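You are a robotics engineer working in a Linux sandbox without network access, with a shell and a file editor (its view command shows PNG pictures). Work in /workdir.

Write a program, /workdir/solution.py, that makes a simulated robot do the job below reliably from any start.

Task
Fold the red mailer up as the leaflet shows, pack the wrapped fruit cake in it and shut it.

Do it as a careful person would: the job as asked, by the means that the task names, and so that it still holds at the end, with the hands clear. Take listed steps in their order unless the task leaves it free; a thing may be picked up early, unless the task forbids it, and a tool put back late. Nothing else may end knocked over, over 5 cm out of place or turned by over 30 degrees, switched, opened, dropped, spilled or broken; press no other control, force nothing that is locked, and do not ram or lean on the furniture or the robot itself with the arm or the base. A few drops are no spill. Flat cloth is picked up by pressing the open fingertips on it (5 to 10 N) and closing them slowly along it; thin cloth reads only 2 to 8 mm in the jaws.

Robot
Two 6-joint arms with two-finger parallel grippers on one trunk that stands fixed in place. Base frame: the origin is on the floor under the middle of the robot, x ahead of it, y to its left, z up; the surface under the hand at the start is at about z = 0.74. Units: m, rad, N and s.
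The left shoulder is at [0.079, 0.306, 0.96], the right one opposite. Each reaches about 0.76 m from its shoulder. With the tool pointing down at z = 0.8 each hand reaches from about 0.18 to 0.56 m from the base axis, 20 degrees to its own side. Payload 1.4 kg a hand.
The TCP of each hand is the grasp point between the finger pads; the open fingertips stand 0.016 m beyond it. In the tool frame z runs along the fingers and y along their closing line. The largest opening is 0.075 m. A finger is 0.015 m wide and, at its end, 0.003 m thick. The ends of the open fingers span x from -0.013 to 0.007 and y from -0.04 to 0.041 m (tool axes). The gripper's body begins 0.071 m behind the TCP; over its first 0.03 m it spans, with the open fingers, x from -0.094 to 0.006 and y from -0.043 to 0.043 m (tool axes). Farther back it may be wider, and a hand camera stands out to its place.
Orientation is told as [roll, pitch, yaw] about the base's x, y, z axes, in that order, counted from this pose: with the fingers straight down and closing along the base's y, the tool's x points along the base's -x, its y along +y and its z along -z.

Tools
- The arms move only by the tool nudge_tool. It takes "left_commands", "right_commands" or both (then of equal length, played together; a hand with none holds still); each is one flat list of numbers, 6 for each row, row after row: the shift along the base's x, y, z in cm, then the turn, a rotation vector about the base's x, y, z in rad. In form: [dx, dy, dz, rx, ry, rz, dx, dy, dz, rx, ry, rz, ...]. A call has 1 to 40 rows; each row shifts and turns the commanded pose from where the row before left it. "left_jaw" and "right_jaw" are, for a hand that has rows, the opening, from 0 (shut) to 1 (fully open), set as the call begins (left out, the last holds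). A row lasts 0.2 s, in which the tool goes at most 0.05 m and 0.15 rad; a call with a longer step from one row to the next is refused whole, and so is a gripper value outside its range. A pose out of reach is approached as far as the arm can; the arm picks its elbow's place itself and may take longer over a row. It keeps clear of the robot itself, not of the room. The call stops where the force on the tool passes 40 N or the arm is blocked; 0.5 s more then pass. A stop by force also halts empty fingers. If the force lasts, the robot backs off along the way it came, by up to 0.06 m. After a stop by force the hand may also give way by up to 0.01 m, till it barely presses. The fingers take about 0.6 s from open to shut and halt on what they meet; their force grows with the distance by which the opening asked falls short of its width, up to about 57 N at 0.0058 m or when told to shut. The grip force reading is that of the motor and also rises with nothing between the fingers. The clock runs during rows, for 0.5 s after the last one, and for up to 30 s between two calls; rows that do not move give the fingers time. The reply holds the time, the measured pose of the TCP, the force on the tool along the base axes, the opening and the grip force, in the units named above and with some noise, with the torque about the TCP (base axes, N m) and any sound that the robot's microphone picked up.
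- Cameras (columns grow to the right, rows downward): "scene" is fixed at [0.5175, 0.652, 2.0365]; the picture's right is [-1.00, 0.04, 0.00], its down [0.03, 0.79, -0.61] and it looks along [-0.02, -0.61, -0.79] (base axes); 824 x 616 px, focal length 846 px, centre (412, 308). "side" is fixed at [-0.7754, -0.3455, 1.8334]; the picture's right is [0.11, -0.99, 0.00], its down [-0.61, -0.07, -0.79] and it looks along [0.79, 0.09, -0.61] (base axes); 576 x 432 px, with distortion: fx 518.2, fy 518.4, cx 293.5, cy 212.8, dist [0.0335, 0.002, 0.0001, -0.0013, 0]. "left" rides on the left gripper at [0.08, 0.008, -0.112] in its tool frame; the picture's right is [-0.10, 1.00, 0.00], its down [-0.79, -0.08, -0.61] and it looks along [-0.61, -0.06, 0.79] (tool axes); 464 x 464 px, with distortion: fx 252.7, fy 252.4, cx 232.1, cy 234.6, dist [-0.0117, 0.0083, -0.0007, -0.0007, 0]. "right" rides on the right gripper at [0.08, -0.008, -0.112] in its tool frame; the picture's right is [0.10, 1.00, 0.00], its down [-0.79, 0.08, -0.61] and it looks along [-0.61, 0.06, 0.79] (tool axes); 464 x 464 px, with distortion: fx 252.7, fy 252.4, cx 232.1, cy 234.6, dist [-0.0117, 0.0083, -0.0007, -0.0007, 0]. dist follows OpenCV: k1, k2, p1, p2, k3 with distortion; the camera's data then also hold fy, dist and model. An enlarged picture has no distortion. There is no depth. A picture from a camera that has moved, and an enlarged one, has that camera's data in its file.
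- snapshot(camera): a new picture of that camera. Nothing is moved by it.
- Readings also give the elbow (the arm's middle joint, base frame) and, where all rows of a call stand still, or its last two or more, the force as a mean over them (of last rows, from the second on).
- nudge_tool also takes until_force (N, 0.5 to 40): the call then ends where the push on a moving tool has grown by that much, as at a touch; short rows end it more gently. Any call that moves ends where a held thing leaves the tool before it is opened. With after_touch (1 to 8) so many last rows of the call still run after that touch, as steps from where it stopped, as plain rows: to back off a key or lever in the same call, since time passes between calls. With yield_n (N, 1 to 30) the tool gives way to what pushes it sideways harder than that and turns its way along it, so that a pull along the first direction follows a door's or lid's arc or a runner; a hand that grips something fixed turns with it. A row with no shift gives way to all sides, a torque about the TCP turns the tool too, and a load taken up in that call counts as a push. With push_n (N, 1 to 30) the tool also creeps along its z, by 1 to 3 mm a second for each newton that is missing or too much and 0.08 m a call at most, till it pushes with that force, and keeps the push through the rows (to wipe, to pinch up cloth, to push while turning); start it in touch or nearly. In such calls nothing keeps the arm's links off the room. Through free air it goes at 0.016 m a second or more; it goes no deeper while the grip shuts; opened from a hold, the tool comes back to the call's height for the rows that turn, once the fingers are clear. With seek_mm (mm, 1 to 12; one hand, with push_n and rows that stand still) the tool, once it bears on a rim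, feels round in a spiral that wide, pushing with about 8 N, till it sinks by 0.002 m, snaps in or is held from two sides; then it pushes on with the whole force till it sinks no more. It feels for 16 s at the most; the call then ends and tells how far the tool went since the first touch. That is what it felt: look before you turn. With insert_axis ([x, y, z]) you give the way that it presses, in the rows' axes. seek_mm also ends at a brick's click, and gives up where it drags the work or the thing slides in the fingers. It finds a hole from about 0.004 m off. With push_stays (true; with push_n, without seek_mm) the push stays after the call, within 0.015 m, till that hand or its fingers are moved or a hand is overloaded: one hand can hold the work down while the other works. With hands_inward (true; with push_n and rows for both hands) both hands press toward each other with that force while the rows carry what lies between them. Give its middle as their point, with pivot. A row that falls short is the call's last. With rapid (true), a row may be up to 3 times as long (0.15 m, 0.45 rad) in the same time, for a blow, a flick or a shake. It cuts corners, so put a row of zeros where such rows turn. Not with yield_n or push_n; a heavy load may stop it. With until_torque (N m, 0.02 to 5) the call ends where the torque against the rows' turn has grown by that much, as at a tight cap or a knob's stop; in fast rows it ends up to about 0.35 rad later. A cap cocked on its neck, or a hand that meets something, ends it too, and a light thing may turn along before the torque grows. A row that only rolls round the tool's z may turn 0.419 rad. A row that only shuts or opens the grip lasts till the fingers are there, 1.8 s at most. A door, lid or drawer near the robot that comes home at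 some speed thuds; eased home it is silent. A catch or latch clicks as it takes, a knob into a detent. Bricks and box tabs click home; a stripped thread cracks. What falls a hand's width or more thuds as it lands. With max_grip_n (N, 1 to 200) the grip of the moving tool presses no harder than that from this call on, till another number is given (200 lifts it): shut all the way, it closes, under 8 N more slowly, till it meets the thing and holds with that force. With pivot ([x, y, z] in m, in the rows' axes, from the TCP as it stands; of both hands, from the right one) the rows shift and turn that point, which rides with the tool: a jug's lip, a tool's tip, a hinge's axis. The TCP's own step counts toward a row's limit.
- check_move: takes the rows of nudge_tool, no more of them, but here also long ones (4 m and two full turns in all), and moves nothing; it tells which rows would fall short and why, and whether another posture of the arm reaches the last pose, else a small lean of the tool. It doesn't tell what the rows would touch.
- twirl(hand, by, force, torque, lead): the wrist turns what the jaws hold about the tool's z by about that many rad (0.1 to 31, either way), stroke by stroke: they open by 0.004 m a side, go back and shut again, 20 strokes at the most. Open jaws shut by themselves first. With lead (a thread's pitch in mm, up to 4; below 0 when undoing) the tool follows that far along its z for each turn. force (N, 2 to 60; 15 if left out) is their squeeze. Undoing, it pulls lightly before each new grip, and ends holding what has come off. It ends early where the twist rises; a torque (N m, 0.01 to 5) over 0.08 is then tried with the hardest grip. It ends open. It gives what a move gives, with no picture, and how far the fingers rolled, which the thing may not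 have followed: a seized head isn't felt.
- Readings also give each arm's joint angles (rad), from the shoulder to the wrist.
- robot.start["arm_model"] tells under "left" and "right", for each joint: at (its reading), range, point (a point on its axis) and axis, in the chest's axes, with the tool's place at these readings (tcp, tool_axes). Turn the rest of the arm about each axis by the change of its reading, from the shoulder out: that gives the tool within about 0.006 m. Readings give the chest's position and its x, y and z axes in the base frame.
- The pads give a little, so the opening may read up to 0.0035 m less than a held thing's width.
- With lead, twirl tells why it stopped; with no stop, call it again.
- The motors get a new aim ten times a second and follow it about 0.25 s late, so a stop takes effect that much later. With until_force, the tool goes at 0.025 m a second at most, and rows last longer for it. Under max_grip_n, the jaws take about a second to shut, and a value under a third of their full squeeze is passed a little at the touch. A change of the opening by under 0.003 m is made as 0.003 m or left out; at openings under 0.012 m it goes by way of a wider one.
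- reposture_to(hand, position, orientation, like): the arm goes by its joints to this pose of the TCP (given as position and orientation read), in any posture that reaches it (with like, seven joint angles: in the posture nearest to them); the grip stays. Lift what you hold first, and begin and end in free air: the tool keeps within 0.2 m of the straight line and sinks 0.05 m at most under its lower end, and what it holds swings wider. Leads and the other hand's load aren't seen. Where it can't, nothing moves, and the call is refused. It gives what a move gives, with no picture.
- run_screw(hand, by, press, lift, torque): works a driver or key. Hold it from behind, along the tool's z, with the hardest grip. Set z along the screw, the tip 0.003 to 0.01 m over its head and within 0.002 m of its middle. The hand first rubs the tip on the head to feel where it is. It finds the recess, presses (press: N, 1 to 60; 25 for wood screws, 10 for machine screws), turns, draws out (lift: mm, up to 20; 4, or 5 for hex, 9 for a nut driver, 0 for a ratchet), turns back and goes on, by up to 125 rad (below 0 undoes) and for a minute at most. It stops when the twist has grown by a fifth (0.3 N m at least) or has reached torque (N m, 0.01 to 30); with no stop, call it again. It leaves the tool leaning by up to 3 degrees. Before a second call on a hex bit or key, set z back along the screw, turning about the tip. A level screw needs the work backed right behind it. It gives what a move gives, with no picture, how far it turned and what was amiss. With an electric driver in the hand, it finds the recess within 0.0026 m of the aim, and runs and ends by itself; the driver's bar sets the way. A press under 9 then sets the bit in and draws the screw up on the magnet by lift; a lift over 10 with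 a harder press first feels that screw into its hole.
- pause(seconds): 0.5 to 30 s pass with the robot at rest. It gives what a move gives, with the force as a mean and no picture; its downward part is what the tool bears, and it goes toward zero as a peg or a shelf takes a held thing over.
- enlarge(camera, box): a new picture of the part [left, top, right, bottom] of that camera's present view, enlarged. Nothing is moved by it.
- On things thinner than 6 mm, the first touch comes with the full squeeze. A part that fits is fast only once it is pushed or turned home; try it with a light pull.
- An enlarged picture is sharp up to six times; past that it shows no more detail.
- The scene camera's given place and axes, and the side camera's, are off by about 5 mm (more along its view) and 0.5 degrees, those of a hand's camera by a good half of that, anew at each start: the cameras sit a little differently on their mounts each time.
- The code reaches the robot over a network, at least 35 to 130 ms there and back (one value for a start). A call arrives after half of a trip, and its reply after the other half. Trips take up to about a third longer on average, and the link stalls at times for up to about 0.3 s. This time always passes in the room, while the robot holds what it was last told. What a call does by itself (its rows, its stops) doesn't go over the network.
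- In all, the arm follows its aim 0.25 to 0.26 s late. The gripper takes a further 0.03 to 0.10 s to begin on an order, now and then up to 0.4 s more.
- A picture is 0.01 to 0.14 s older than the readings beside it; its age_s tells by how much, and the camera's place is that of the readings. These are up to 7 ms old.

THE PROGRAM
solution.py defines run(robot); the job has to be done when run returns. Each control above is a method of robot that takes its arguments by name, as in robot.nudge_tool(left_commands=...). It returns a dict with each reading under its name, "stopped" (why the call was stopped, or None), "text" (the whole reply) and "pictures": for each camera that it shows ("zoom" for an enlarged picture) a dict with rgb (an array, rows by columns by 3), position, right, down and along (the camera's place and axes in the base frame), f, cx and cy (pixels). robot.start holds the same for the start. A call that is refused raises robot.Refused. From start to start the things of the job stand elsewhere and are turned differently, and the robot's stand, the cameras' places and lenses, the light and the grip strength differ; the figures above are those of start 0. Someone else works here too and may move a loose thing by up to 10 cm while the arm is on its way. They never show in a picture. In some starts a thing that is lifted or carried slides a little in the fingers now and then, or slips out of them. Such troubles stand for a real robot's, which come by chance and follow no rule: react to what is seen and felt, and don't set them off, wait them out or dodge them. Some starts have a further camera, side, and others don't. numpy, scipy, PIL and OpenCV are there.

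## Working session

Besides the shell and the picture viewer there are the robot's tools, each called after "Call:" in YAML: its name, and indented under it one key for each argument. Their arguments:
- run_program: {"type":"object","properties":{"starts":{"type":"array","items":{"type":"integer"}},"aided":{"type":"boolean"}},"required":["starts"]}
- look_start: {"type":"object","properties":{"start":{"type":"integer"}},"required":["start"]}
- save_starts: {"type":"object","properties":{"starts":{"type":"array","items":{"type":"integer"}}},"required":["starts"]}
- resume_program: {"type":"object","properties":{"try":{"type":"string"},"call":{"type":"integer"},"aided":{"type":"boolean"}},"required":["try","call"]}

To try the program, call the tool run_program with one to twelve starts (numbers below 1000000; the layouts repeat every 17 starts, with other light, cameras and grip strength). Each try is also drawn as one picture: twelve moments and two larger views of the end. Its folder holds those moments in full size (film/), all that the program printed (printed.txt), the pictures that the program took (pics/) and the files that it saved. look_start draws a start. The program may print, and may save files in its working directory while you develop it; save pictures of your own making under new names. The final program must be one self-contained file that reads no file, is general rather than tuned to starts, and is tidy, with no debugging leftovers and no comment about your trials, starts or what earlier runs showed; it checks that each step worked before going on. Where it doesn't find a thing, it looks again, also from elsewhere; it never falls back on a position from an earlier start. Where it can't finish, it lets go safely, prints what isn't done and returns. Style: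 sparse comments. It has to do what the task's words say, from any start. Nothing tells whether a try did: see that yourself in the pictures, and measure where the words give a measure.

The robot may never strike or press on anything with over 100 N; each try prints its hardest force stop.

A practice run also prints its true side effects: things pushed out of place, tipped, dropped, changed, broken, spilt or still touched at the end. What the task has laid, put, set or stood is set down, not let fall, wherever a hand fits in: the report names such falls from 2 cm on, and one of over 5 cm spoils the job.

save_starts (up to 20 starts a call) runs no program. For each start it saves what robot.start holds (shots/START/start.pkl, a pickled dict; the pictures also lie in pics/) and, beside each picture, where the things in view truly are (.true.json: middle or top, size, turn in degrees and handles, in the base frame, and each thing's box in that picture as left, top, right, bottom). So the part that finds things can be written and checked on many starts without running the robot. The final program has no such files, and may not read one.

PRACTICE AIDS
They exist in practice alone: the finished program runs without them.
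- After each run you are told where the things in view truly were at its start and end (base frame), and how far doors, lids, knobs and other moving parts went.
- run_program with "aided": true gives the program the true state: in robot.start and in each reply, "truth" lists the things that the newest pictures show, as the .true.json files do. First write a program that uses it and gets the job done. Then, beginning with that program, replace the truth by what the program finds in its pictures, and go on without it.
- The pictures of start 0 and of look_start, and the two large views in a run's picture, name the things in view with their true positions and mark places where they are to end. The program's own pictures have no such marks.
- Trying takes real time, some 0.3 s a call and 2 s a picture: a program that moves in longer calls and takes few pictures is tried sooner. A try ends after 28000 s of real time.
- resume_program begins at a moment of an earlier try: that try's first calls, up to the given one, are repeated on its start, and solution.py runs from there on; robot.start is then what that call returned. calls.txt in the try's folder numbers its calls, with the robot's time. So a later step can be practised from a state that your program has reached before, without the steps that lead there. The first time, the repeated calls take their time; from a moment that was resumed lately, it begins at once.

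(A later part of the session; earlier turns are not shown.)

View /workdir/v/m.png

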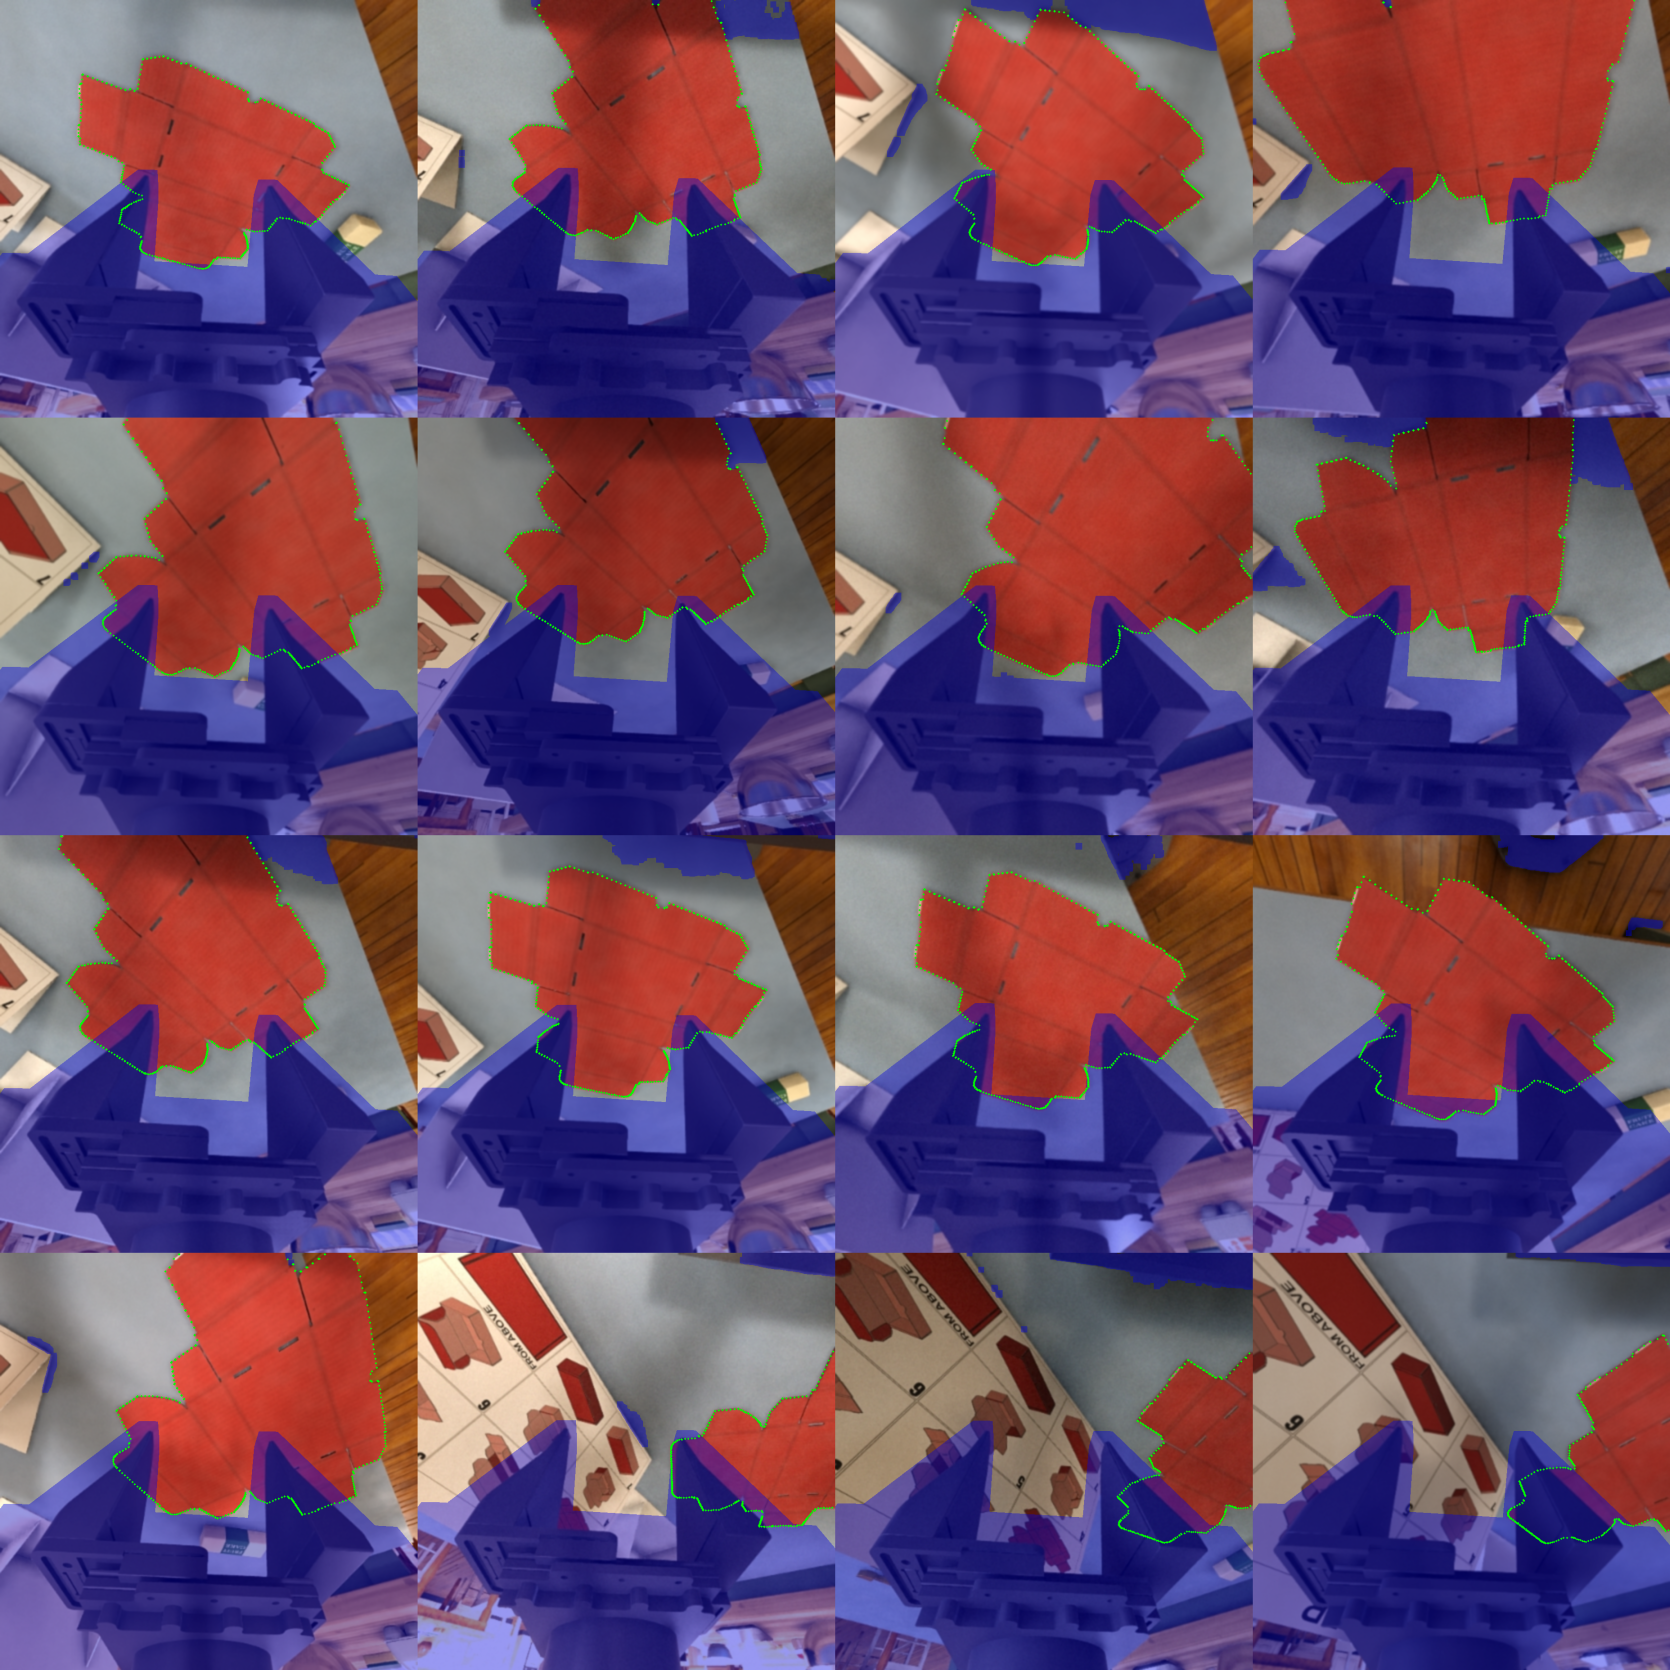

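```bash
cd /workdir && ls
```

```text
b.sh
cal2.pkl
calfit.py
col.py
dev.py
fake.py
fing.py
ik.py
k1.py
lay.py
lays.py
lib0.py
lib1.py
mom.py
mont.py
old
p1.py
pics
reach.py
rect0.py
room.py
runs
s1.py
s2.py
s3.py
s4.py
s5.py
s6.py
s7.py
shots
solution.py
st2.py
start0
stiff.py
stiff2.py
t3.py
t4.py
t5.py
t6.py
t7.py
t8.py
top.py
v
vis0.py
x1.py
x2.py
x3.py
x4.py
```

```bash
cd /workdir && cat k1.py && cat dev.py && cat st2.py
```

```text
"""Folds the red mailer, packs the fruit cake and shuts the lid.

Hand poses are those of the fingertips, in mm and degrees, in the mailer's frame:
origin on the table under the middle of its floor, x toward the lid, y to the left.
"""
import cv2
import numpy as np
from scipy import ndimage
from scipy.optimize import least_squares
from scipy.spatial.transform import Rotation

LEFT, RIGHT = 1, -1
SIDES = (LEFT, RIGHT)
NAME = {LEFT: 'left', RIGHT: 'right'}
JOINTS = [0, 1, 3, 4, 5, 6]
STIFFNESS = np.array([250, 300, 350, 22, 14, 10.0])
STRETCHED = np.array([0, 0, np.pi / 2, 0, np.pi / 2, 0])
DOWN = np.diag([-1.0, 1, -1])
X, Y, Z = np.eye(3)
TIP = 16.0
JAWS = 75.0
TABLE = 740.0
SHIFT = 0.5


class Trouble(Exception):
    pass


def rot(vector):
    return cv2.Rodrigues(np.array(vector, float))[0]


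def turn(axis, degrees):
    return rot(np.asarray(axis) * np.radians(degrees))


def rotvec(matrix):
    return Rotation.from_matrix(matrix).as_rotvec()


def heading(degrees):
    return turn(Z, degrees)[:, 0]


def hand(side, boom, lean=0.0, toward=90.0):
    """Tool axes with the camera boom at an azimuth and the hand leaning toward another; mirrored for RIGHT."""
    return turn(heading(side * toward + 90), lean) @ turn(Z, side * boom - 180) @ DOWN


def push(force, at=(0, 0, 0)):
    """The wrench of a force that the hand exerts at an offset from its fingertips."""
    return np.r_[force, np.cross(np.asarray(at) / 1000, force)]


class Arm:
    """Kinematics in the base frame (mm), with the joint offsets that the calibration finds."""

    def __init__(self, start, side):
        model, chest = start['arm_model'][NAME[side]], np.array(start['chest position'])
        axes = np.array(model['axis'])[JOINTS]
        self.zero = np.array(model['at'])[JOINTS]
        self.limits = np.array(model['range'])[JOINTS]
        self.points = (np.array(model['point'])[JOINTS] + chest) * 1000
        self.axes = axes / np.linalg.norm(axes, axis=1)[:, None]
        self.tcp = (np.array(model['tcp']) + chest) * 1000
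        self.tool = Rotation.from_matrix(np.array(model['tool_axes']).T).as_matrix()
        picture = start['pictures'][NAME[side]]
        self.eye = self.tool.T @ (np.array(picture['position']) * 1000 - self.tcp)
        self.gaze = Rotation.from_matrix(self.tool.T @ np.array([picture[k] for k in ('right', 'down', 'along')]).T).as_matrix()
        self.tcp, self.tool, self.points, self.axes = self.chain(STRETCHED)
        self.zero = STRETCHED
        self.offsets = np.zeros(6)
        self.mount = np.zeros(6)

    def chain(self, q):
        R, t, points, axes = np.eye(3), np.zeros(3), [], []
        for point, axis, angle in zip(self.points, self.axes, q - self.zero):
            point, axis = R @ point + t, R @ axis
            points.append(point)
            axes.append(axis)
            step = rot(axis * angle)
            R, t = step @ R, step @ (t - point) + point
        return R @ self.tcp + t, R @ self.tool, np.array(points), np.array(axes)

    def camera(self, q):
        tcp, R = self.chain(q + self.offsets)[:2]
        return tcp + R @ (self.eye + self.mount[:3]), R @ rot(self.mount[3:]) @ self.gaze

    def give(self, q, wrench):
        """How far the soft joints yield while the fingertips exert a wrench."""
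        tcp, R, points, axes = self.chain(q)
        return (np.cross(axes, (tcp + TIP * R[:, 2] - points) / 1000) @ wrench[:3] + axes @ wrench[3:]) / STIFFNESS

    def solve(self, tip, R):
        """Joint angles that put the fingertips there, or None."""
        P, sign = self.points, np.sign(self.axes.sum(1))
        knuckle = np.array([P[4, 0], P[0, 1], P[5, 2]])
        whole = R @ self.tool.T
        wrist = tip - R[:, 2] * TIP - whole @ (self.tcp - knuckle) - P[0]
        swing = np.arctan2(wrist[1], wrist[0])
        pitch, yaw, roll = Rotation.from_matrix(rot(-swing * Z) @ whole).as_euler('YZX')
        upper, fore, last = (complex(v[2], v[0]) for v in (P[2] - P[1], P[3] - P[2], knuckle - P[3]))
        span = complex(wrist[2] + P[0, 2] - P[1, 2], np.hypot(*wrist[:2]) + P[0, 0] - P[1, 0]) - last * np.exp(1j * pitch)
        cosine = (abs(span) ** 2 - abs(upper) ** 2 - abs(fore) ** 2) / (2 * abs(upper) * abs(fore))
        if abs(cosine) > 0.985:
            return None
        elbow = np.arccos(cosine) - np.angle(fore / upper)
        shoulder = np.angle(span / (upper + fore * np.exp(1j * elbow)))
        q = sign * [swing, shoulder, elbow, (pitch - shoulder - elbow + np.pi) % (2 * np.pi) - np.pi, yaw, roll] + STRETCHED
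        return q if self.margin(q - self.offsets) > 0 else None

    def margin(self, q):
        return min((q - self.limits[:, 0]).min(), (self.limits[:, 1] - q).min())


def mirrored(points):
    return [(x, -y) for x, y in points]


def symmetric(points):
    return points + mirrored(points)[::-1]


def blank():
    """The panels of the die-cut card: parent, a point of the crease, the crease's axis, outline."""
    panels = {
        'floor': (None, (0, 0), Z, symmetric([(-61.5, 108.2), (61.5, 108.2)])),
        'front': ('floor', (-61.5, 0), Y, symmetric([(-114, 3), (-118, 9), (-124, 10.6), (-124, 105), (-61.5, 105)])),
        'back': ('floor', (61.5, 0), -Y, symmetric([(61.5, 105), (124.6, 105)])),
        'lid': ('back', (124.6, 0), -Y, symmetric([(124.6, 96.6), (243.6, 96.6)])),
        'flap': ('lid', (243.6, 0), -Y, symmetric([(243.6, 91.6), (277, 91.6), (286, 90), (293, 85), (297.5, 78), (299, 70)])),
    }
    ear = [(64.3, 105), (64.3, 157), (68, 161), (106.5, 161), (120.3, 136), (122, 105)]
    inner = [(58.7, 178), (55.8, 237.5), (44, 237.5), (42, 240.5), (22, 240.5), (20, 237.5)]
    wing = [(127, 96.6), (128, 104), (133, 115), (143, 126), (158, 138), (177, 149.7), (218, 149.7), (236.5, 96.6)]
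    for s in SIDES:
        for name, parent, crease, outline in (
                ('front ear', 'front', 105, [(-x, y) for x, y in ear]),
                ('back ear', 'back', 105, ear),
                ('outer', 'floor', 108.2, [(-62.7, 108.2), (-62.7, 171.3), (62.7, 171.3), (62.7, 108.2)]),
                ('rim', ('outer', s), 171.3, [(-58.7, 171.3), (-58.7, 178), (58.7, 178), (58.7, 171.3)]),
                ('inner', ('rim', s), 178, inner + [(-x, y) for x, y in inner[::-1]]),
                ('wing', 'lid', 96.6, wing)):
            panels[name, s] = (parent, (0, s * crease), s * X, outline if s > 0 else mirrored(outline))
    return panels


PANELS = blank()
CARD = 3.0


def placement(panel, angles):
    """Rotation and shift that take a point of the flat card to where the folds have brought it."""
    parent, crease, axis, _ = PANELS[panel]
    if parent is None:
        return np.eye(3), np.zeros(3)
    R, t = placement(parent, angles)
    fold, crease = turn(axis, angles.get(panel, 0)), np.r_[crease, CARD / 2]
    return R @ fold, R @ (crease - fold @ crease) + t


def on(panel, point, angles):
    R, t = placement(panel, angles)
    return np.asarray(point, float) @ R.T + t


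class Hands:
    """Moves both hands along paths given in the mailer's frame."""

    def __init__(self, robot, start):
        self.robot, self.reply = robot, robot.start
        self.arms = {s: Arm(start, s) for s in SIDES}
        self.origin, self.axes = np.array([0, 0, 740.0]), np.eye(3)
        self.sync()

    def read(self, side, what):
        return self.reply[f'{NAME[side]}_{what}']

    def joints(self, side):
        return np.array(self.read(side, 'joint angles'))[JOINTS]

    def opening(self, side):
        return self.read(side, 'opening') * 1000

    def tip(self, side):
        arm = self.arms[side]
        tcp, R = arm.chain(self.joints(side) + arm.offsets)[:2]
        return self.axes.T @ (tcp + TIP * R[:, 2] - self.origin), self.axes.T @ R

    def sync(self):
        self.sent = {s: (np.array(self.read(s, 'position')) * 1000,
                         Rotation.from_euler('xyz', self.read(s, 'orientation')).as_matrix() @ DOWN) for s in SIDES}
        self.aim = {s: (*self.tip(s), np.zeros(6)) for s in SIDES}

    def set_frame(self, origin, yaw):
        axes = turn(Z, yaw)
        change, shift = axes.T @ self.axes, axes.T @ (self.origin - origin)
        self.aim = {s: (change @ p + shift, change @ R, np.r_[change @ w[:3], change @ w[3:]])
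                    for s, (p, R, w) in self.aim.items()}
        self.origin, self.axes = np.array(origin, float), axes

    def solve(self, side, point, R):
        return self.arms[side].solve(self.origin + self.axes @ point, self.axes @ R)

    def postures(self, side, start, goal, count):
        """Joint angles along a straight move, or along a move by the joints where that leaves the arm's reach."""
        (p0, R0), (p, R) = start, goal
        spin, shares = rotvec(R @ R0.T), np.arange(count + 1) / count
        angles = [self.solve(side, p0 + f * (p - p0), rot(f * spin) @ R0) for f in shares]
        if angles[-1] is None:
            raise Trouble(f'the {NAME[side]} hand cannot reach {np.round(p)}')
        if any(q is None for q in angles[1:]):
            first = self.joints(side) + self.arms[side].offsets if angles[0] is None else angles[0]
            angles = [first + f * (angles[-1] - first) for f in shares]
        return zip(shares[1:], angles[1:])

    def rows(self, side, path, step):
        arm, rows, sent, (p0, R0, w0) = self.arms[side], [], self.sent[side], self.aim[side]
        for p, R, *wrench in path:
            p, R = p0 if p is None else np.array(p, float), R0 if R is None else R
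            w = np.r_[wrench[0], 0, 0, 0][:6] if wrench else np.zeros(6)
            count = int(max(np.linalg.norm(p - p0) / step, np.linalg.norm(rotvec(R @ R0.T)) / min(0.13, step / 120),
                            np.linalg.norm((w - w0)[:3]) / 5)) + 1
            for f, q in self.postures(side, (p0, R0), (p, R), count):
                load = ((w0 + f * (w - w0)).reshape(2, 3) @ self.axes.T).ravel()
                new = arm.chain(q - arm.offsets + arm.give(q, load))[:2]
                row = np.r_[(new[0] - sent[0]) / 10, rotvec(new[1] @ sent[1].T)]
                parts = int(max(np.linalg.norm(row[:3]) / 4.9, np.linalg.norm(row[3:]) / 0.148)) + 1
                rows += [(row / parts).tolist()] * parts
                sent = new
            p0, R0, w0 = p, R, w
        return rows, sent, (p0, R0, w0)

    def move(self, paths, step=40, hold=0, jaws=None, carrying=False, **options):
        """Runs a path of (point, axes[, wrench]) for one hand or both; None keeps the point or axes."""
        plans = {s: self.rows(s, path, step) for s, path in paths.items()}
        count = max(len(plan[0]) for plan in plans.values()) + hold
        for s, (_, sent, aim) in plans.items():
            self.sent[s], self.aim[s] = sent, aim
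            if jaws is not None:
                options[f'{NAME[s]}_jaw'] = float(np.clip(jaws / JAWS, 0, 1))
        for first in range(0, count, 40):
            for s, (rows, _, _) in plans.items():
                options[f'{NAME[s]}_commands'] = sum((rows + [[0.0] * 6] * count)[first:min(count, first + 40)], [])
            self.reply = self.robot.nudge_tool(**options)
            if self.reply['stopped'] or 'out of reach' in self.reply['text']:
                aims = dict(self.aim)
                self.sync()
                if 'left the tool' in self.reply['text'] and not carrying:
                    return self.move({s: [aims[s]] for s in SIDES}, step=10, hold=hold, carrying=True)
                raise Trouble(self.reply['stopped'] or 'an arm fell short of its aim')

    def go(self, side, *path, **options):
        self.move({side: path}, **options)

    def grip(self, side, opening, force=200, hold=4):
        self.go(side, self.aim[side], jaws=opening, hold=hold, max_grip_n=force)

    def wait(self, seconds):
        self.reply = self.robot.pause(seconds=seconds)


import pickle, os
DQ={RIGHT:np.radians([-0.6,1.2,-1.5,2.2,1.4,-1.4]),LEFT:np.radians([0,-0.8,1.8,-1.8,-0.3,4.2])}
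TN={'front wall':'front','back wall':'back','lid':'lid','tuck flap':'flap'}
for _s in SIDES:
    for _a,_b in (('front ear','front ear'),('back ear','back ear'),('outer wall','outer'),('wall top','rim'),('inner wall','inner'),('lid wing','wing')): TN[NAME[_s]+' '+_a]=(_b,_s)
def sn(k): return k[:2] if isinstance(k,str) else 'RL'[k[1]>0]+(k[0][0]+'e' if 'ear' in k[0] else k[0][0])
def f1(v): return '['+' '.join('%.1f'%x for x in v)+']'
def f0(v): return '['+' '.join('%d'%round(x) for x in v)+']'
def project0(c,P):
    d=np.asarray(P)/1000-c['position']; z=d@c['along']
    return np.stack([d@c['right']/z*c['f']+c['cx'],d@c['down']/z*c['f']+c['cy']],-1)
class Dev(Hands):
    def __init__(s,robot,cen=None,psi=0,dq=DQ):
        s.st=robot.start if 'scene' in robot.start.get('pictures',{}) and 'arm_model' in robot.start else ST2
        Hands.__init__(s,robot,s.st); s.ang={}; s.shown={}; s.cake=None
        for k in SIDES: s.arms[k].offsets=dq[k]
        s.sync()
        if cen is not None: s.set_frame(np.r_[cen,740],psi)
        s.note()
    def note(s):
        for t in s.reply.get('truth',[]):
            if t['name']=='red mailer': s.box=(np.array(t['centre'])*1000,t['yaw']+90,t['tilt'])
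            elif 'cake' in t['name']: s.cake=(np.array(t['centre'])*1000,t['yaw'],t['tilt'])
            elif t['name'][11:] in TN: s.ang[TN[t['name'][11:]]]=t['now']
    def rebase(s,*fake):
        s.note()
        if fake and not hasattr(s,'box'): s.set_frame(np.r_[fake[0],740],fake[1])
        if hasattr(s,'box'): s.set_frame(np.r_[s.box[0][:2],740],s.box[1])
    def move(s,paths,tag=None,**k):
        try: Hands.move(s,paths,**k)
        except Trouble as e:
            s.say('TROUBLE %s %s'%(tag,e),paths); raise
        s.note()
        if tag: s.say(tag,paths)
        elif s.extra(): print(s.extra())
    def extra(s):
        return ''.join(' <'+l[:150]+'>' for l in s.reply['text'].split('\n') if l and not l.startswith(('t:','left_','right_','left joints','right joints','chest','stops so','stopped')))
    def say(s,tag,hs=()):
        s.note(); o=tag
        for h in hs: o+=' %s%s e%s F%s w%.1f/%.0f'%(NAME[h][0],f0(s.tip(h)[0]),f0(s.tip(h)[0]-s.aim[h][0]),f0(s.axes.T@s.reply.get(NAME[h]+'_mean force',s.read(h,'ft_force'))),s.opening(h),s.read(h,'grasp_force'))
        if hasattr(s,'box'):
            b='box%s %.0f/%s'%(f0(s.axes.T@(s.box[0]-s.origin)),s.box[1]-np.degrees(rotvec(s.axes)[2]),s.box[2])
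            if b!=s.shown.get('box'): o+=' '+b; s.shown['box']=b
        for k,v in s.ang.items():
            if abs(v-s.shown.get(k,0))>1.5: o+=' %s=%d'%(sn(k),round(v)); s.shown[k]=v
        print(o+s.extra())
    def look(s,p=(0,0,30),w=260,cam='scene'):
        u,v=project0(s.st['pictures'][cam],s.origin+s.axes@np.array(p))
        return s.robot.enlarge(camera=cam,box=[int(u-w*2/3),int(v-w/2),int(u+w*2/3),int(v+w/2)])
ST2={'arm_model': {'left': {'at': [0.54838, 0.28938, 0.0, 1.45281, 1.39958, 1.56486, 0.54646], 'range': [[-2.58309, 3.01942], [-1.53589, 2.05949], [0.0, 0.0], [0.03491, 3.05433], [-1.53589, 1.53589], [0.03491, 3.10669], [-2.05949, 2.05949]], 'point': [[0.06, 0.3, -0.0409], [0.0771, 0.2896, 0.0], [0.0771, 0.2896, 0.0], [0.1413, 0.2503, 0.253], [0.3561, 0.1191, 0.2704], [0.3898, 0.0985, 0.1964], [0.356, 0.1189, 0.1611]], 'axis': [[0.0, 0.0, -1.0], [0.5213, 0.8533, 0.0], [0.0, 0.0, 0.0], [0.5213, 0.8533, 0.0], [0.5213, 0.8533, 0.0], [0.8533, -0.5213, -0.0002], [0.0032, 0.005, 1.0]], 'slides': [False, False, False, False, False, False, False], 'tcp': [0.3115, 0.1184, 0.0302], 'tool_axes': [[-1.0, 0.002, 0.0032], [0.002, 1.0, -0.005], [-0.0032, -0.005, -1.0]]}, 'right': {'at': [0.52726, 0.25185, 0.0, 1.49732, 1.38946, 1.56591, 0.525], 'range': [[-2.58309, 3.01942], [-1.53589, 2.05949], [0.0, 0.0], [0.03491, 3.05433], [-1.53589, 1.53589], [0.03491, 3.10669], [-2.05949, 2.05949]], 'point': [[0.06, -0.3, -0.0409], [0.0773, -0.2899, 0.0], [0.0773, -0.2899, 0.0], [0.1341, -0.2568, 0.2557], [0.3517, -0.1301, 0.2713], [0.386, -0.1102, 0.1974], [0.3519, -0.1299, 0.162]], 'axis': [[0.0, 0.0, 1.0], [-0.5031, 0.8642, 0.0], [0.0, 0.0, 0.0], [-0.5031, 0.8642, 0.0], [-0.5031, 0.8642, 0.0], [-0.8642, -0.5031, -0.003], [0.0001, 0.0057, -1.0]], 'slides': [False, False, False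, False, False, False, False], 'tcp': [0.3079, -0.1292, 0.031], 'tool_axes': [[-1.0, -0.0023, -0.0001], [-0.0023, 1.0, 0.0057], [0.0001, 0.0057, -1.0]]}}, 'chest position': [-0.0, -0.0, 0.9599], 'pictures': {'scene': {'position': [0.9935, -0.0817, 1.6642], 'right': [-0.0026, 1.0, 0.0], 'down': [0.8257, 0.0022, -0.5642], 'along': [-0.5642, -0.0015, -0.8257], 'f': 672.5, 'cx': 412.0, 'cy': 308.0, 'age_s': 0.07}, 'right': {'position': [0.227, -0.1382, 1.1031], 'right': [-0.099, 0.9951, 0.0064], 'down': [0.787, 0.0745, 0.6125], 'along': [0.6089, 0.0657, -0.7904], 'f': 252.7, 'cx': 232.1, 'cy': 234.6, 'fy': 252.4, 'dist': [-0.0117, 0.0083, -0.0007, -0.0007, 0.0], 'model': 'radial', 'age_s': 0.042}, 'left': {'position': [0.2315, 0.1273, 1.1019], 'right': [0.1001, 0.995, -0.0048], 'down': [0.7891, -0.0765, 0.6095], 'along': [0.6061, -0.0648, -0.7927], 'f': 252.7, 'cx': 232.1, 'cy': 234.6, 'fy': 252.4, 'dist': [-0.0117, 0.0083, -0.0007, -0.0007, 0.0], 'model': 'radial', 'age_s': 0.037}, 'side': {'position': [0.3004, 0.7853, 1.2702], 'right': [-0.9826, -0.1857, 0.0], 'down': [-0.0827, 0.4378, -0.8953], 'along': [0.1662, -0.8797, -0.4455], 'f': 581.5, 'cx': 293.5, 'cy': 212.8, 'fy': 581.7, 'dist': [0.0335, 0.002, 0.0001, -0.0013, 0.0], 'model': 'radial', 'age_s': 0.049}}}
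for c in ST2["pictures"].values():
    for k in ("position","right","down","along"): c[k]=np.array(c[k])
```

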